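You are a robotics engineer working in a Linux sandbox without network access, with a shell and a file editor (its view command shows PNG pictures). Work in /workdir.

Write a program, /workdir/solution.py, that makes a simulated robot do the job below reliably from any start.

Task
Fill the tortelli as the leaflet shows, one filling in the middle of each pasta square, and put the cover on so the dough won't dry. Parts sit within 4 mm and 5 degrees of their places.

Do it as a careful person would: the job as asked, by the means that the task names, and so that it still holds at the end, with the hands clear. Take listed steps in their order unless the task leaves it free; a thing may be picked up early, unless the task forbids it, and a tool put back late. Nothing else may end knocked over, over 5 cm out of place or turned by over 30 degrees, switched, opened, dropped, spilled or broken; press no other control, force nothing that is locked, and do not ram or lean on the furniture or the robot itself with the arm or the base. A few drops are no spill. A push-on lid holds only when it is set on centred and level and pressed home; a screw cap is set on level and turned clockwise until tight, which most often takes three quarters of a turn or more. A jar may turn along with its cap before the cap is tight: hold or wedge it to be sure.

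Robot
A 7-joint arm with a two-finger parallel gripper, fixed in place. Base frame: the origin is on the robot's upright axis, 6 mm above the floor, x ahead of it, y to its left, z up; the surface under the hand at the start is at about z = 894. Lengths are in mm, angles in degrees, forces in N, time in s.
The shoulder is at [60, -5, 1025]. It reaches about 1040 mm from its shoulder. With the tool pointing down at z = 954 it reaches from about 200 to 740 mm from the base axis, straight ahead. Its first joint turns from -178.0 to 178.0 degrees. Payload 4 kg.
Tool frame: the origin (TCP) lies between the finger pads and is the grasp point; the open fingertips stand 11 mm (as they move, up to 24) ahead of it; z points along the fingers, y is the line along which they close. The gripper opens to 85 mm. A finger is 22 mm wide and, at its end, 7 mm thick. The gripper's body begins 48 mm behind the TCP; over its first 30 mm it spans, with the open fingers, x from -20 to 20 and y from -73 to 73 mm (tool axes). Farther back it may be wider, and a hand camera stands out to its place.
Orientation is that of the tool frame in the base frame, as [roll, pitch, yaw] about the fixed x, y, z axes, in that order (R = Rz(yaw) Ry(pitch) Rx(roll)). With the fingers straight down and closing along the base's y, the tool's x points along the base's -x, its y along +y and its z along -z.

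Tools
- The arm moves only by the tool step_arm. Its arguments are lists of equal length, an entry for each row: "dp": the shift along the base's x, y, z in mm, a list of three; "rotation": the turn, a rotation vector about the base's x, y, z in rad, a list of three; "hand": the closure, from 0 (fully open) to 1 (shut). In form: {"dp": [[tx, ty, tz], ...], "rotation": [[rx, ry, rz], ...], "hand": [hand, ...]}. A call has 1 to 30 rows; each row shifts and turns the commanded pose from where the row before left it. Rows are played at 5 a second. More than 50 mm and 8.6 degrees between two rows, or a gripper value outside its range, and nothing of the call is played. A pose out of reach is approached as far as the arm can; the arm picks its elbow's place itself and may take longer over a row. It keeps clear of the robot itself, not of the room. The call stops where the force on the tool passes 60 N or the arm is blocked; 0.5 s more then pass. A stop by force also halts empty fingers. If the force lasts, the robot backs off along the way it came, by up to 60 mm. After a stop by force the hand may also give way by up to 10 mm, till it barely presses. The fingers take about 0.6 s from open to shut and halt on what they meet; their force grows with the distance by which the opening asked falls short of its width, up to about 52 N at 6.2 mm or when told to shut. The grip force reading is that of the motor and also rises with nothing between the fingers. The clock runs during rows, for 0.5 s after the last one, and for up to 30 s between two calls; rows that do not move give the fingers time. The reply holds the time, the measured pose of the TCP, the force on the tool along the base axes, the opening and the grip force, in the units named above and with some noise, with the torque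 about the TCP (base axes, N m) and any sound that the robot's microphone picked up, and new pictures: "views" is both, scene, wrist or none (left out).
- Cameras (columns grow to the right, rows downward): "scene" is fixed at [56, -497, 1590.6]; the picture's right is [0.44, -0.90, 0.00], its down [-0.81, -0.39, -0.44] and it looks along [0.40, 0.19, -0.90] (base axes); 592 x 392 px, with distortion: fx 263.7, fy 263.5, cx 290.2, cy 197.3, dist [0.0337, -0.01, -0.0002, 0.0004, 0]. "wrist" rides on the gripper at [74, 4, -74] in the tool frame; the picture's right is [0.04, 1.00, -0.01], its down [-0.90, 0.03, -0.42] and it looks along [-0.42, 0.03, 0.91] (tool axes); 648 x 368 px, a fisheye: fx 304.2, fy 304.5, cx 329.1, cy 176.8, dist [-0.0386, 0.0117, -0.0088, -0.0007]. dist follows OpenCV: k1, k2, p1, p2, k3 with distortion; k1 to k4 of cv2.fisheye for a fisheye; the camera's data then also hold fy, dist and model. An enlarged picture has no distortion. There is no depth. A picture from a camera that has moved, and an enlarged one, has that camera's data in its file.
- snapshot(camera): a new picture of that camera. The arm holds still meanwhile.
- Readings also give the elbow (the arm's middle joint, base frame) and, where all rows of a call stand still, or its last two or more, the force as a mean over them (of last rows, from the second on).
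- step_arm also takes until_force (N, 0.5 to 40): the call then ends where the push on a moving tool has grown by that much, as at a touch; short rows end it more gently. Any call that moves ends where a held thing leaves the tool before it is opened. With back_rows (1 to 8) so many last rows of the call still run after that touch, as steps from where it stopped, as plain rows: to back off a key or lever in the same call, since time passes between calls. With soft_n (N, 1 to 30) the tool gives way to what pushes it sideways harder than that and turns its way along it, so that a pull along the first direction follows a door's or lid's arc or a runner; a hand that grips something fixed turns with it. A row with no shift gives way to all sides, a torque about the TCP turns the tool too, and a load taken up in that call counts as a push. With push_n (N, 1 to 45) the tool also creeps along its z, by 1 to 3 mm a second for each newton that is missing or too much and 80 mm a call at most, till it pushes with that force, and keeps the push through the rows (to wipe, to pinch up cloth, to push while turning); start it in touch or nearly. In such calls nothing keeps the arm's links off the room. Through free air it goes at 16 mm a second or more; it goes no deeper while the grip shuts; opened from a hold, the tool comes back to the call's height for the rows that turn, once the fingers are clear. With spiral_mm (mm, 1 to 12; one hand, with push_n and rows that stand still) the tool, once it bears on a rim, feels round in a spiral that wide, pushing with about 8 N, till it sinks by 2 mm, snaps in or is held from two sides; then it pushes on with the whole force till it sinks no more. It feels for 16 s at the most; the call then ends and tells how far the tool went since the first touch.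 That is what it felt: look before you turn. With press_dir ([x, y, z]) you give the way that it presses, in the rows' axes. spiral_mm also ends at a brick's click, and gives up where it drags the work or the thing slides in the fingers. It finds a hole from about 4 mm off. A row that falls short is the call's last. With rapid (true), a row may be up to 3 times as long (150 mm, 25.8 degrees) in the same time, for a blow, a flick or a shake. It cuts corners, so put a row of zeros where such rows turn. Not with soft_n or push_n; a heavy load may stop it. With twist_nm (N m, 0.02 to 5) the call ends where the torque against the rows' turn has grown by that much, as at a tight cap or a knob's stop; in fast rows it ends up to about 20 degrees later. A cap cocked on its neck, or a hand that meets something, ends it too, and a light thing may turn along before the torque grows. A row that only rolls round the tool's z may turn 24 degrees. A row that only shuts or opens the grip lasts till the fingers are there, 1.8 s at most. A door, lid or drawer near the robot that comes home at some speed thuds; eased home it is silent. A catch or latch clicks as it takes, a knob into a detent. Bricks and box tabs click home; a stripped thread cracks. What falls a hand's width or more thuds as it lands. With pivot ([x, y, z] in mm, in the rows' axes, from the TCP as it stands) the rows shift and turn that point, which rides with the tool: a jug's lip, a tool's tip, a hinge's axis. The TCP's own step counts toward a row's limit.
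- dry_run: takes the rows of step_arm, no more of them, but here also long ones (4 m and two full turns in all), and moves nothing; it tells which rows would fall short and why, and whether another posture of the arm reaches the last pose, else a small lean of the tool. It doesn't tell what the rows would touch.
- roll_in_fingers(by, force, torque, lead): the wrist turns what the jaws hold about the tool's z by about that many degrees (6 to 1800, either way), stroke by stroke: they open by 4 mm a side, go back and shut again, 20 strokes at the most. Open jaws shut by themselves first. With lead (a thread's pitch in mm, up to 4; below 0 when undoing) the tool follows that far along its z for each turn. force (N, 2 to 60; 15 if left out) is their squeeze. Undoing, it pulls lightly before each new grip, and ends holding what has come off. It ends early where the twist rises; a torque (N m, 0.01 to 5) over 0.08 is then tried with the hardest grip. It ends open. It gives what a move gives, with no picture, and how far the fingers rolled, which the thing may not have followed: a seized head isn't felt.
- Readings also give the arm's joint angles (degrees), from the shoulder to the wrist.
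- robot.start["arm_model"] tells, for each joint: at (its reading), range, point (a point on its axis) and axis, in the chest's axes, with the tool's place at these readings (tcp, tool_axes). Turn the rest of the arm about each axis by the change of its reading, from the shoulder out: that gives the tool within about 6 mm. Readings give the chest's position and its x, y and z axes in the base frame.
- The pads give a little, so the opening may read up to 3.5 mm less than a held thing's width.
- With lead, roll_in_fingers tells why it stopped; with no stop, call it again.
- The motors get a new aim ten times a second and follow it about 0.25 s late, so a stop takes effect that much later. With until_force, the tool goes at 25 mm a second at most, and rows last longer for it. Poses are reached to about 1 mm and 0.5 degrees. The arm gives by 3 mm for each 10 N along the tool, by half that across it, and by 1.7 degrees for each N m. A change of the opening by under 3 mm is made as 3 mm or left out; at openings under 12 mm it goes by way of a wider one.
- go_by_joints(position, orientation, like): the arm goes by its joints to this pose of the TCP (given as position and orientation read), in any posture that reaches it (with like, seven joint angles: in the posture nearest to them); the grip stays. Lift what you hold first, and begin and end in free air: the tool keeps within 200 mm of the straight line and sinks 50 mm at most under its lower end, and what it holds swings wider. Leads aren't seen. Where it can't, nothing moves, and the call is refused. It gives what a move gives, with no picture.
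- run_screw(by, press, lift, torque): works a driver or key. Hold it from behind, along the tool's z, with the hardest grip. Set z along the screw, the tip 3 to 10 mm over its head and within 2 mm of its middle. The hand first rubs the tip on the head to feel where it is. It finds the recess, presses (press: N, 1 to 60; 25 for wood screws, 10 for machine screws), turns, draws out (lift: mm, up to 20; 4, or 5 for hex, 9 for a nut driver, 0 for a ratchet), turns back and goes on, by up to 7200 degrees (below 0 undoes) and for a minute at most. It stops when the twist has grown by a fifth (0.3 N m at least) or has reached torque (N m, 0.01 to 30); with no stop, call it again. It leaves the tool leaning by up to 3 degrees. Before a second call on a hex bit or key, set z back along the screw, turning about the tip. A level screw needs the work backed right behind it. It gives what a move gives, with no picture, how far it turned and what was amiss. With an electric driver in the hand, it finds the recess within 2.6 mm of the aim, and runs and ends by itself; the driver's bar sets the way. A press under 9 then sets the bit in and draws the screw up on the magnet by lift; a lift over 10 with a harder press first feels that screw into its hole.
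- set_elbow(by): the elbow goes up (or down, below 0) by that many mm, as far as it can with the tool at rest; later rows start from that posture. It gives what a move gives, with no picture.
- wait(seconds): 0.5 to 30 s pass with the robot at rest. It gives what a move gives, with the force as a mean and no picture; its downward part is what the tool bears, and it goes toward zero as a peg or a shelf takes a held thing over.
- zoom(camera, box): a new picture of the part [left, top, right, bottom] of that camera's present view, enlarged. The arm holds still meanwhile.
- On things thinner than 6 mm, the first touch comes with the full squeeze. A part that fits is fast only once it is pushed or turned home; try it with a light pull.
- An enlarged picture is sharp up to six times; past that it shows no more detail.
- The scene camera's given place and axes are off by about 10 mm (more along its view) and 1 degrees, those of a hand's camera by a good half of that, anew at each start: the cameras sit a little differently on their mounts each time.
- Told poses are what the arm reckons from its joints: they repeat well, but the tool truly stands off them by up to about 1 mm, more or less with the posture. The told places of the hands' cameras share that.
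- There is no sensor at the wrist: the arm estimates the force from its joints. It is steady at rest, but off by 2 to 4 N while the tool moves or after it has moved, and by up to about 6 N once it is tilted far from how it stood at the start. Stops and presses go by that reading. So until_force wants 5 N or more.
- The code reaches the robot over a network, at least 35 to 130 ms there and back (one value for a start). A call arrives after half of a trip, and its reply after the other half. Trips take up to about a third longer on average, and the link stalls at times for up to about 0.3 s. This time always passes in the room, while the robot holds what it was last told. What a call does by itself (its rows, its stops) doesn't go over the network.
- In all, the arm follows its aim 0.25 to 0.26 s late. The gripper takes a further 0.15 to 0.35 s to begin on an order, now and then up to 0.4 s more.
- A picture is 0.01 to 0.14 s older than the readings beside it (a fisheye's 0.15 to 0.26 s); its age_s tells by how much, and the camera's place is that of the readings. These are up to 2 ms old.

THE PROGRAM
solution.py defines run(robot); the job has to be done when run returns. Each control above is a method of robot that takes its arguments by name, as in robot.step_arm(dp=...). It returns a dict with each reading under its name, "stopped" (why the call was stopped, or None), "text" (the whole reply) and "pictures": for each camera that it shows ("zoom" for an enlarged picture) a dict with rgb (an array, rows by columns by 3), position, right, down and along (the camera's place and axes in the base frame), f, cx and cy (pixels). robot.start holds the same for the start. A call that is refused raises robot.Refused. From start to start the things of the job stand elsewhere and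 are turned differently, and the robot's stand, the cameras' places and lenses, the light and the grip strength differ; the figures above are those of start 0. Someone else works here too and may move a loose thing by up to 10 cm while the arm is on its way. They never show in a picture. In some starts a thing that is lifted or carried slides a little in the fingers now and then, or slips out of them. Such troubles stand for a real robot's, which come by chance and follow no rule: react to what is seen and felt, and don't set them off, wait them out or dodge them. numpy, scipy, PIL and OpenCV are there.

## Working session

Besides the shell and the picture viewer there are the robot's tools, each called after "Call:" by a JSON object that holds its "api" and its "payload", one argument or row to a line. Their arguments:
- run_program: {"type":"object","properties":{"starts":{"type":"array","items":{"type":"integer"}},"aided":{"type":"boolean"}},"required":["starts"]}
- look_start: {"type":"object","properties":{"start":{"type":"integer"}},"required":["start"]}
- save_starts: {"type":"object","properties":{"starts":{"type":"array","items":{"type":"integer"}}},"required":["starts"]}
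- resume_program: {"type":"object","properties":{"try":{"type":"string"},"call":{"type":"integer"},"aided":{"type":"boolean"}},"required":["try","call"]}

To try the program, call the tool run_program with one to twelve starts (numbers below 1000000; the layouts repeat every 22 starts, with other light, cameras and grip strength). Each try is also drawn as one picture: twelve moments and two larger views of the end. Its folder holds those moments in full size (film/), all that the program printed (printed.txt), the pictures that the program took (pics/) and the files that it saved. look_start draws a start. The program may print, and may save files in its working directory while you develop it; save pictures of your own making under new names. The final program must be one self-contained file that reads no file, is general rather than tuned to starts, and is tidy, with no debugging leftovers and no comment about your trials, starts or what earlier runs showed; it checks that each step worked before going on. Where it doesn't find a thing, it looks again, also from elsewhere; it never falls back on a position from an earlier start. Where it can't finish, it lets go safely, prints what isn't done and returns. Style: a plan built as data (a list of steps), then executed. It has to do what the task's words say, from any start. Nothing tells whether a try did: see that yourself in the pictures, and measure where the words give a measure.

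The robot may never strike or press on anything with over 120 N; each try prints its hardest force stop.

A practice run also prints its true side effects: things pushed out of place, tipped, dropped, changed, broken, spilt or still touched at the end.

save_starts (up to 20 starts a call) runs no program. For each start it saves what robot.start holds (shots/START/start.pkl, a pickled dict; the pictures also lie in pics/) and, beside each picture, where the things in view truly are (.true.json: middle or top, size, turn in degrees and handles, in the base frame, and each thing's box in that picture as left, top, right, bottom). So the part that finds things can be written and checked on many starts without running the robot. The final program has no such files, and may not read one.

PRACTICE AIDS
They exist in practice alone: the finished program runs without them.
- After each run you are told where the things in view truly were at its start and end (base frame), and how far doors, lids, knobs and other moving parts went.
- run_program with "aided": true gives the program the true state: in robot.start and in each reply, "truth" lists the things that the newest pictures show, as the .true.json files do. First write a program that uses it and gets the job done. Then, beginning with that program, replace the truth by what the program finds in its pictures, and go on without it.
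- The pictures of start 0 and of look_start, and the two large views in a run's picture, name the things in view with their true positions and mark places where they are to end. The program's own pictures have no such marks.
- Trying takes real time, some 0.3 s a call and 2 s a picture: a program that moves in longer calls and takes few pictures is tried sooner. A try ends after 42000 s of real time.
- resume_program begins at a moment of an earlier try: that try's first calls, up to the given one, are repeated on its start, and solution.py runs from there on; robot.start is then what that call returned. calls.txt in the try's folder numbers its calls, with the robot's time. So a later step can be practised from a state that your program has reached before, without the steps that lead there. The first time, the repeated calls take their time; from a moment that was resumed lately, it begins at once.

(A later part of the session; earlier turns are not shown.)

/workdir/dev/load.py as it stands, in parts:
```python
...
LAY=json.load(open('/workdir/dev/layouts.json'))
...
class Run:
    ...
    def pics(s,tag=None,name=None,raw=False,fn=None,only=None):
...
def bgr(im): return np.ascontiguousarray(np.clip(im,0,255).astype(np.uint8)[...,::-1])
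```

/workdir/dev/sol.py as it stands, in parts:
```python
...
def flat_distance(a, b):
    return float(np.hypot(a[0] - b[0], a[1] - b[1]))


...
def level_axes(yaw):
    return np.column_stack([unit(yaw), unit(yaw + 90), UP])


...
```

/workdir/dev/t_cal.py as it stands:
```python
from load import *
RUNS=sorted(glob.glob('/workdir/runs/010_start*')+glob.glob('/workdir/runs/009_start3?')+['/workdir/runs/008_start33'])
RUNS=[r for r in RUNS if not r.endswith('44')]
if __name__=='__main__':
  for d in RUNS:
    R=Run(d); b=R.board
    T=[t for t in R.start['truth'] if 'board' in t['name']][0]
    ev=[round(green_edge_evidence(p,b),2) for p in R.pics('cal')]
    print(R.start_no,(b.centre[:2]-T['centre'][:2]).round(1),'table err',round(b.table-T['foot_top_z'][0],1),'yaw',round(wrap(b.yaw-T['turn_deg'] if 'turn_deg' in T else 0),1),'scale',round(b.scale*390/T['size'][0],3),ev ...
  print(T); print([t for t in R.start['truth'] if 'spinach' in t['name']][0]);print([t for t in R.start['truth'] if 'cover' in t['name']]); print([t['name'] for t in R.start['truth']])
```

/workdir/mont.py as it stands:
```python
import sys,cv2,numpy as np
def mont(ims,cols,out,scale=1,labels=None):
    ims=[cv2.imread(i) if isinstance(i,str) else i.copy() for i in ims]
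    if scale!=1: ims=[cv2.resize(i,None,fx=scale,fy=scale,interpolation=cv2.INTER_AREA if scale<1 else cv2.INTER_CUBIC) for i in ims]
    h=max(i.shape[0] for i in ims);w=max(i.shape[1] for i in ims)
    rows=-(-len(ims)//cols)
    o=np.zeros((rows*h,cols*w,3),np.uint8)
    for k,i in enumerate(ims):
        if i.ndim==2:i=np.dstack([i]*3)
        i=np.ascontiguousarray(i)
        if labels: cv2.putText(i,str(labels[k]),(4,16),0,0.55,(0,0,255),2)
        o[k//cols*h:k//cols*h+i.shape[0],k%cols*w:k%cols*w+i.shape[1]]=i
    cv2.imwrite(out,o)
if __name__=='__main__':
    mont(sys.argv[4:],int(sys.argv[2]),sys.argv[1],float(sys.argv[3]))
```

Call:
{"api": "run_program", "payload": {
  "starts": [0],
  "aided": true
}}

```text
start 0: the program ran to its end; ended at 138 s after 108 calls; force stops 0; side effects: none; picture: runs/011_start0/film.png
truly, at the start (base frame, mm): lined tortelli board middle [478.0, -361.0, 901.0], turned -125.0 degrees; frozen chickpea filling middle [750.0, -200.0, 910.0], turned 166.0 degrees; frozen chickpea filling middle [757.0, -91.0, 910.0], turned -119.0 degrees; frozen chickpea filling middle [631.0, -90.0, 910.0], turned -33.0 degrees; frozen chickpea filling middle [583.0, -43.0, 910.0], turned -136.0 degrees; frozen chickpea filling middle [791.0, -126.0, 910.0], turned -14.0 degrees; frozen spinach filling middle [645.0, -27.0, 910.0], turned 171.0 degrees; frozen spinach filling middle [668.0, -116.0, 910.0], turned 93.0 degrees; frozen spinach filling middle [698.0, -61.0, 910.0], turned -46.0 degrees; frozen spinach filling middle [610.0, 10.0, 910.0], turned 173.0 degrees; frozen spinach filling middle [694.0, -166.0, 910.0], turned -48.0 degrees; clear pasta cover middle [257.0, -647.0, 928.0], turned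 -31.0 degrees; filling tray middle [681.0, -97.0, 900.0], turned -123.0 degrees
truly, at the end (base frame, mm): lined tortelli board middle [478.0, -361.0, 901.0], turned -125.0 degrees; frozen chickpea filling middle [750.0, -200.0, 910.0], turned 166.0 degrees; frozen chickpea filling middle [758.0, -91.0, 910.0], turned -119.0 degrees; frozen chickpea filling middle [631.0, -90.0, 910.0], turned -33.0 degrees; frozen chickpea filling middle [583.0, -43.0, 910.0], turned -136.0 degrees; frozen chickpea filling middle [791.0, -126.0, 910.0], turned -14.0 degrees; frozen spinach filling middle [645.0, -27.0, 910.0], turned 171.0 degrees; frozen spinach filling middle [496.0, -373.0, 913.0], turned 89.0 degrees; frozen spinach filling middle [698.0, -61.0, 910.0], turned -46.0 degrees; frozen spinach filling middle [610.0, 10.0, 910.0], turned 173.0 degrees; frozen spinach filling middle [694.0, -166.0, 910.0], turned -48.0 degrees; clear pasta cover middle [257.0, -647.0, 928.0], turned -31.0 degrees; tortelli leaflet middle [657.0, -528.0, 1019.0], turned -138.0 degrees; filling tray middle [681.0, -97.0, 900.0], turned -123.0 degrees
```

```bash
cd /workdir && grep -E "^(TIP|DROP|\{)" runs/011_start0/log.txt; python mont.py view/a.png 2 1 runs/011_start0/pics/*zoom.png; python - <<'E'
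import json
L=json.load(open('/workdir/dev/layouts.json'))
for k,l in L.items():
    t=[x for x in l if 'tray' in x['name']]
    print(k,l[0]['size'],t and (t[0]['size'],t[0]['foot_top_z']), set(tuple(x['size']) for x in l if 'frozen' in x['name']))
E
```

```text
{'name': 'frozen spinach filling', 'centre': [668.0, -116.0, 910.0], 'size': [31.0, 31.0, 23.0], 'yaw': 93.0, 'tilt': 0, 'foot_top_z': [898.0, 922.0]}
TIP 2 0.8 gap 29.1 29.1 12.6 [1.7 0.2 0.5] [667.0, -116.0, 921.0] 0
TIP 6 0.5 gap 29.1 29.1 13.1 [ 1.7 -0.2  1. ] [668.0, -116.0, 920.0] 0
TIP 8 0.6 gap 29.1 29.1 10.0 [ 1.2 -0.5  0.3] [668.0, -115.0, 921.0] 1
TIP 10 -0.2 gap 28.1 28.1 2.1 [ 1.1  1.4 -0.1] [668.0, -115.0, 922.0] 0
TIP 12 0.5 gap 24.4 24.4 1.9 [ 1.7 -0.9  0.1] [668.0, -115.0, 921.0] 0
TIP 14 -0.4 gap 22.9 22.9 0.0 [ 0.8  0.2 -1.2] [668.0, -115.0, 910.0] 0
TIP 17 -0.7 gap 22.9 22.9 0.1 [-1.   0.6 -0.3] [668.0, -115.0, 910.0] 0
DROP 0 [ 478. -361.  901.] {'name': 'frozen spinach filling', 'centre': [475.0, -371.0, 913.0], 'size': [31.0, 31.0, 23.0], 'yaw': 113.0, 'tilt': 0, 'foot_top_z': [901.0, 925.0]}
DROP 25 [ 478. -361.  901.] {'name': 'frozen spinach filling', 'centre': [489.0, -376.0, 913.0], 'size': [31.0, 31.0, 23.0], 'yaw': 84.0, 'tilt': 0, 'foot_top_z': [901.0, 925.0]}
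DROP 50 [ 478. -361.  901.] {'name': 'frozen spinach filling', 'centre': [496.0, -373.0, 913.0], 'size': [31.0, 31.0, 23.0], 'yaw': 89.0, 'tilt': 0, 'foot_top_z': [901.0, 925.0]}
0 [390.0, 183.0, 15.0] ([150.0, 278.0, 12.0], [894.0, 906.0]) {(31.0, 31.0, 23.0)}
1 [374.0, 175.0, 14.0] ([145.0, 308.0, 12.0], [899.0, 911.0]) {(30.0, 30.0, 22.0)}
2 [349.0, 163.0, 13.0] ([145.0, 286.0, 12.0], [906.0, 918.0]) {(28.0, 28.0, 21.0)}
3 [376.0, 176.0, 14.0] ([144.0, 309.0, 13.0], [891.0, 904.0]) {(30.0, 30.0, 23.0)}
4 [392.0, 184.0, 15.0] ([162.0, 297.0, 12.0], [904.0, 917.0]) {(31.0, 31.0, 23.0)}
5 [392.0, 184.0, 15.0] ([156.0, 302.0, 12.0], [897.0, 909.0]) {(31.0, 31.0, 23.0)}
6 [395.0, 185.0, 15.0] ([147.0, 287.0, 11.0], [898.0, 910.0]) {(32.0, 32.0, 24.0)}
7 [390.0, 182.0, 15.0] ([158.0, 287.0, 11.0], [897.0, 908.0]) {(31.0, 31.0, 23.0)}
8 [358.0, 168.0, 13.0] ([152.0, 296.0, 13.0], [894.0, 907.0]) {(29.0, 29.0, 21.0)}
9 [354.0, 166.0, 13.0] ([153.0, 300.0, 13.0], [909.0, 922.0]) {(28.0, 28.0, 21.0)}
10 [348.0, 163.0, 13.0] ([150.0, 280.0, 11.0], [906.0, 917.0]) {(28.0, 28.0, 21.0)}
11 [379.0, 177.0, 14.0] ([145.0, 291.0, 13.0], [897.0, 910.0]) {(30.0, 30.0, 23.0)}
12 [384.0, 180.0, 14.0] ([149.0, 280.0, 12.0], [900.0, 912.0]) {(31.0, 31.0, 23.0)}
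13 [366.0, 171.0, 14.0] ([159.0, 288.0, 13.0], [907.0, 920.0]) {(29.0, 29.0, 22.0)}
14 [376.0, 176.0, 14.0] ([152.0, 297.0, 11.0], [897.0, 908.0]) {(30.0, 30.0, 22.0)}
15 [392.0, 184.0, 15.0] ([140.0, 312.0, 12.0], [891.0, 902.0]) {(31.0, 31.0, 23.0)}
16 [379.0, 178.0, 14.0] [] {(30.0, 30.0, 23.0)}
17 [359.0, 168.0, 13.0] ([150.0, 268.0, 13.0], [900.0, 913.0]) {(29.0, 29.0, 21.0)}
18 [378.0, 177.0, 14.0] [] {(30.0, 30.0, 23.0)}
19 [370.0, 173.0, 14.0] [] {(30.0, 30.0, 22.0)}
20 [382.0, 179.0, 14.0] [] {(30.0, 30.0, 23.0)}
21 [394.0, 184.0, 15.0] ([152.0, 278.0, 12.0], [909.0, 921.0]) {(31.0, 31.0, 24.0)}
```

View /workdir/view/a.png

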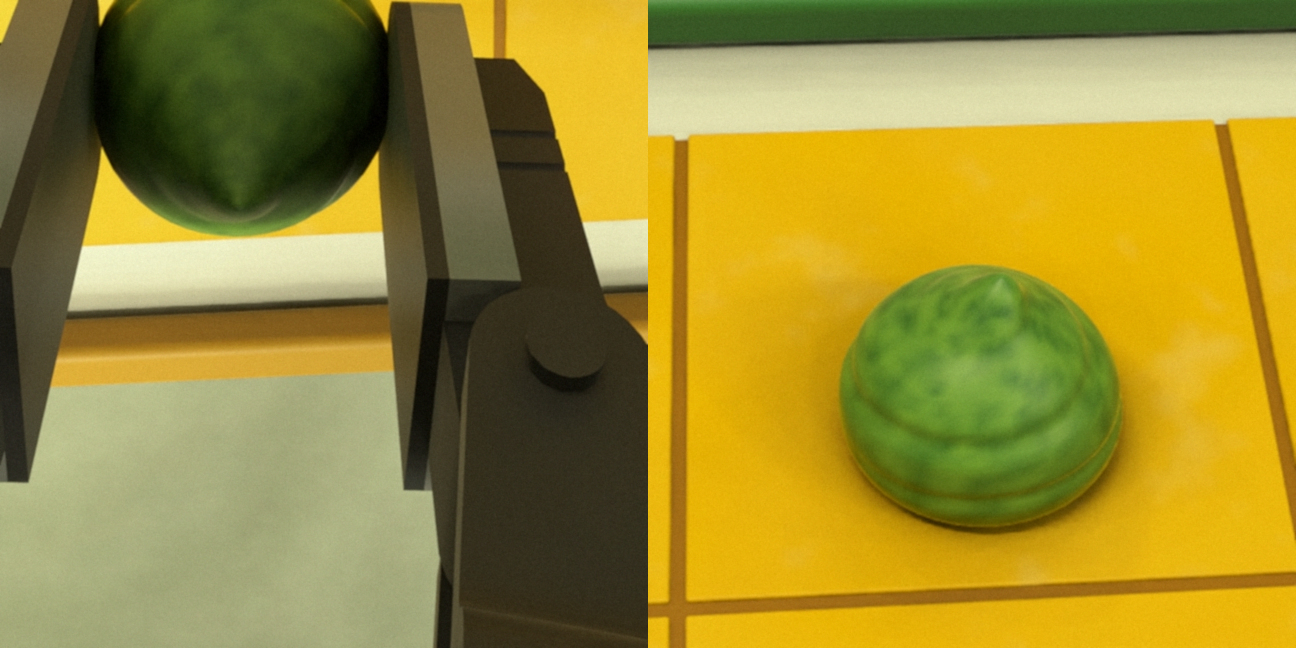

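```bash
cd /workdir/dev && cat > t_room.py <<'E'
from load import *
rows=[]
for k,l in LAY.items():
    t=[x for x in l if 'tray' in x['name']]
    if not t: continue
    t=t[0]; F=[x for x in l if 'frozen' in x['name']]; r=F[0]['size'][0]/2
    P=(np.array([f['centre'] for f in F])-t['centre'])@level_axes(t['yaw'])
    for i,p in enumerate(P):
        e=np.array(t['size'][:2])/2-np.abs(p[:2])-r
        n=sorted(flat_distance(p,q)-2*r for q in P)[1:3]
        rows.append((max(e),min(e),k,i,np.round(n)))
rows.sort(key=lambda r:r[0])
for r in rows[:22]: print(np.round(r[:2],1),r[2:])
print(np.percentile([r[1] for r in rows],[0,5,10,25,50]),np.percentile([r[4][0] for r in rows],[0,5,10,25,50]))
from t_cal import RUNS
A=[]
for d in RUNS[:6]:
    R=Run(d); A.append(bgr(R.pics('tray','zoom')[0].rgb))
mont(A,3,'/workdir/view/a.png')
E
python t_room.py
```

```text
[6.6 5.5] ('12', 8, array([34., 34.]))
[7.2 4.6] ('17', 0, array([46., 58.]))
[8.4 5.7] ('0', 8, array([20., 28.]))
[10.7  9.5] ('0', 0, array([35., 54.]))
[13.1  8.6] ('15', 7, array([38., 45.]))
[13.3  3.4] ('6', 6, array([30., 57.]))
[14.  10.8] ('10', 7, array([43., 44.]))
[15.   9.5] ('7', 2, array([20., 38.]))
[15.2  9.9] ('13', 6, array([30., 47.]))
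[16.3 14.6] ('1', 7, array([37., 54.]))
[16.9  6.9] ('8', 1, array([29., 69.]))
[17.   9.5] ('7', 0, array([39., 50.]))
[18.3 15.5] ('11', 1, array([25., 40.]))
[18.4  9.4] ('14', 5, array([23., 34.]))
[18.4 12.3] ('3', 1, array([28., 30.]))
[18.6  4.5] ('5', 5, array([53., 61.]))
[19.2 16.9] ('15', 9, array([20., 29.]))
[19.2  5.9] ('13', 8, array([39., 48.]))
[20.8  9.9] ('21', 4, array([23., 35.]))
[21.4 17.8] ('8', 4, array([23., 25.]))
[23.1 15. ] ('21', 9, array([22., 28.]))
[23.1 12.2] ('5', 9, array([25., 53.]))
[ 3.37339795  5.44216974  7.55000097 12.63238244 19.66718986] [12. 12. 13. 16. 21.]
```

View /workdir/view/a.png

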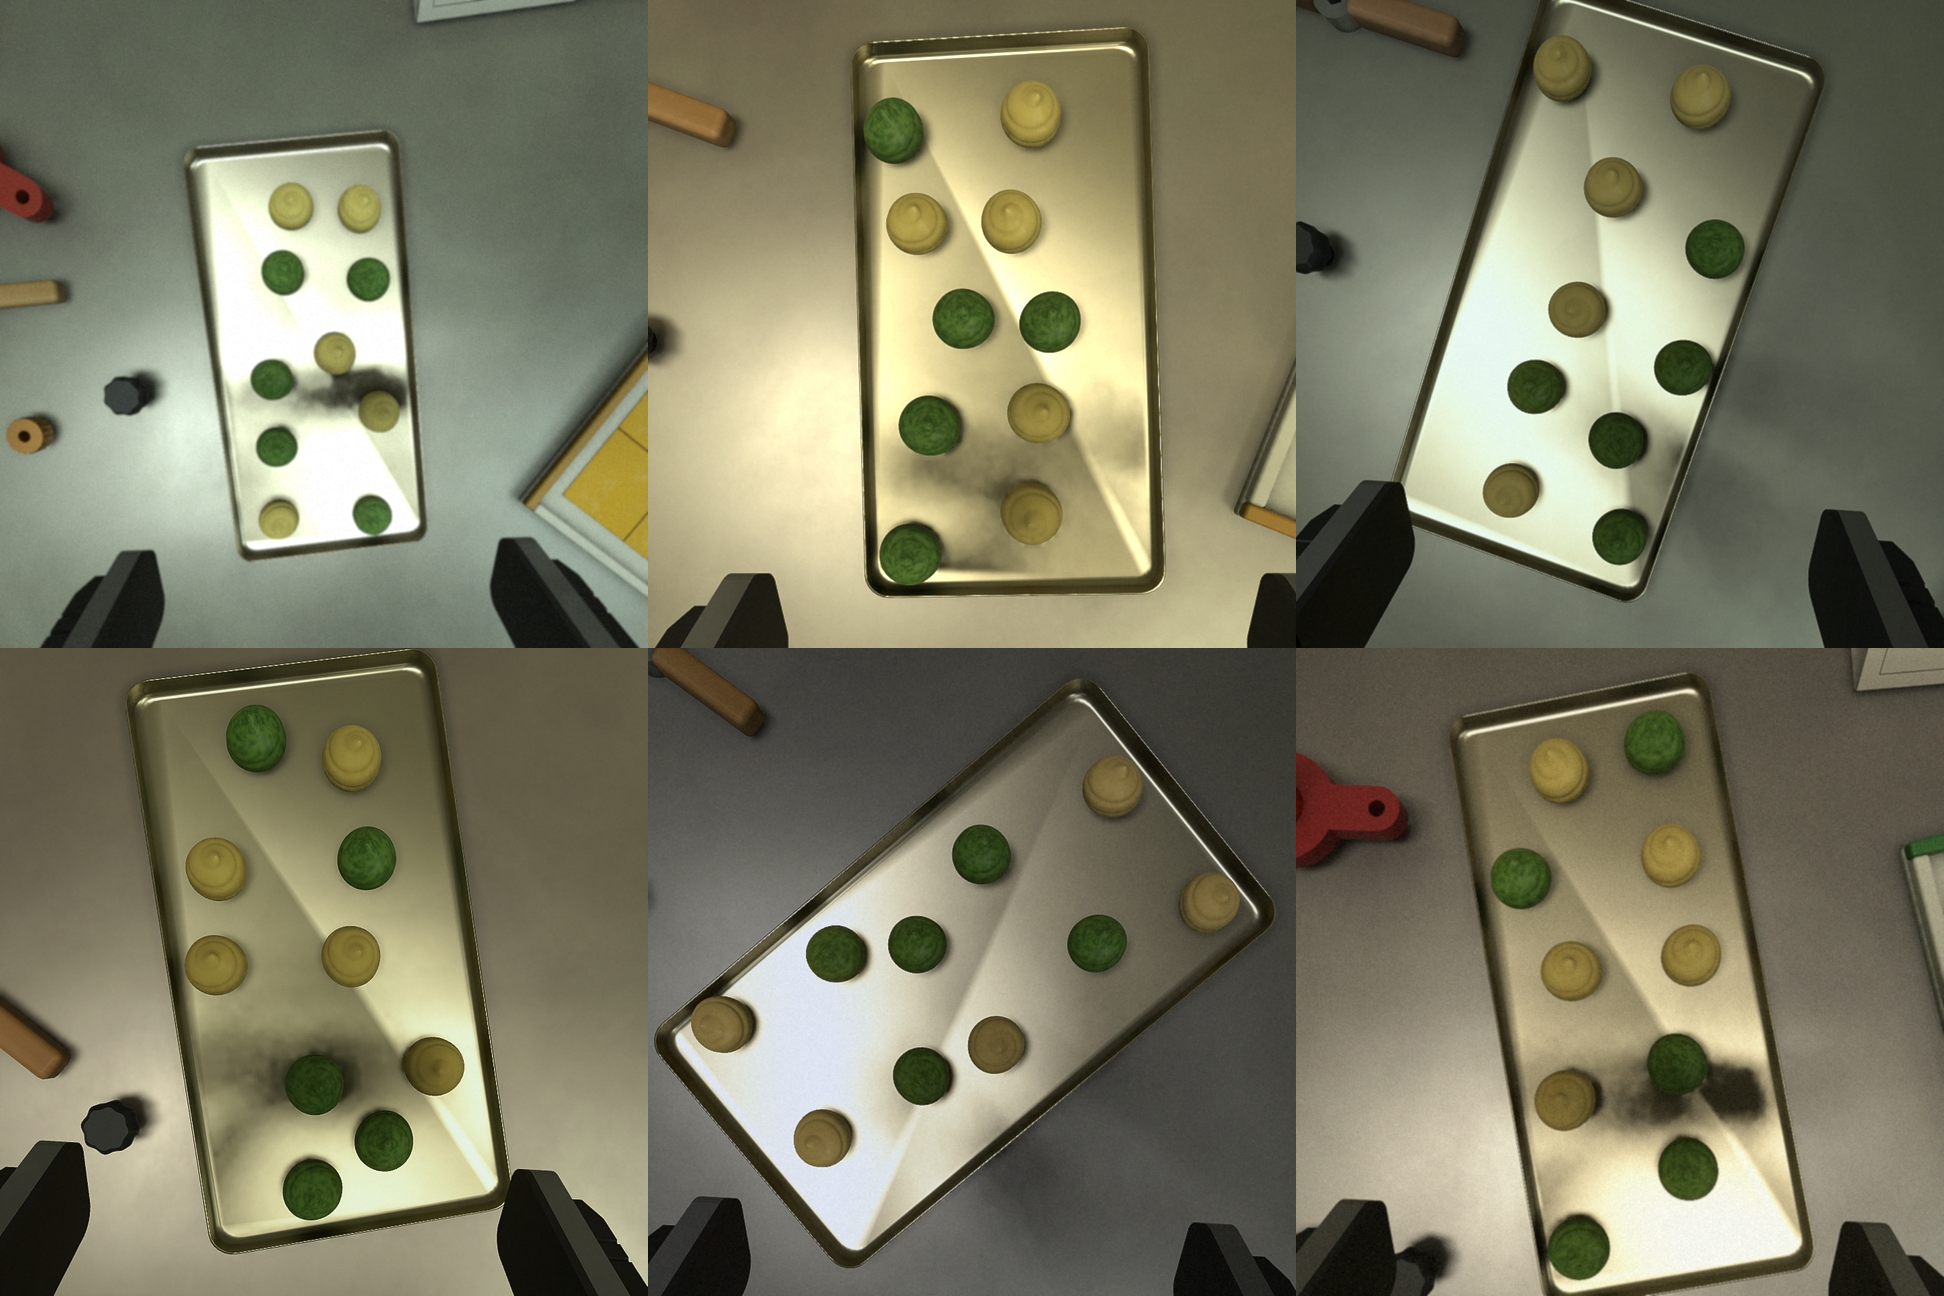

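```bash
cd /workdir/dev && cat > t_cov.py <<'E'
from t_cal import *
A=[];B=[];L=[];C=[]
for d in RUNS:
    R=Run(d); z=R.pics('cover','zoom')
    if len(z)<2: print(d,len(z)); continue
    A.append(bgr(z[0].rgb)); B.append(bgr(z[1].rgb)); L.append(R.start_no); C+= [bgr(p.rgb) for p in R.pics('over')]
mont(A[:12],4,'/workdir/view/a.png',0.7,L); mont(B[:12],4,'/workdir/view/b.png',0.7,L); mont(C[:9],3,'/workdir/view/c.png',0.9,L)
E
python t_cov.py
```

```text
(no output)
```

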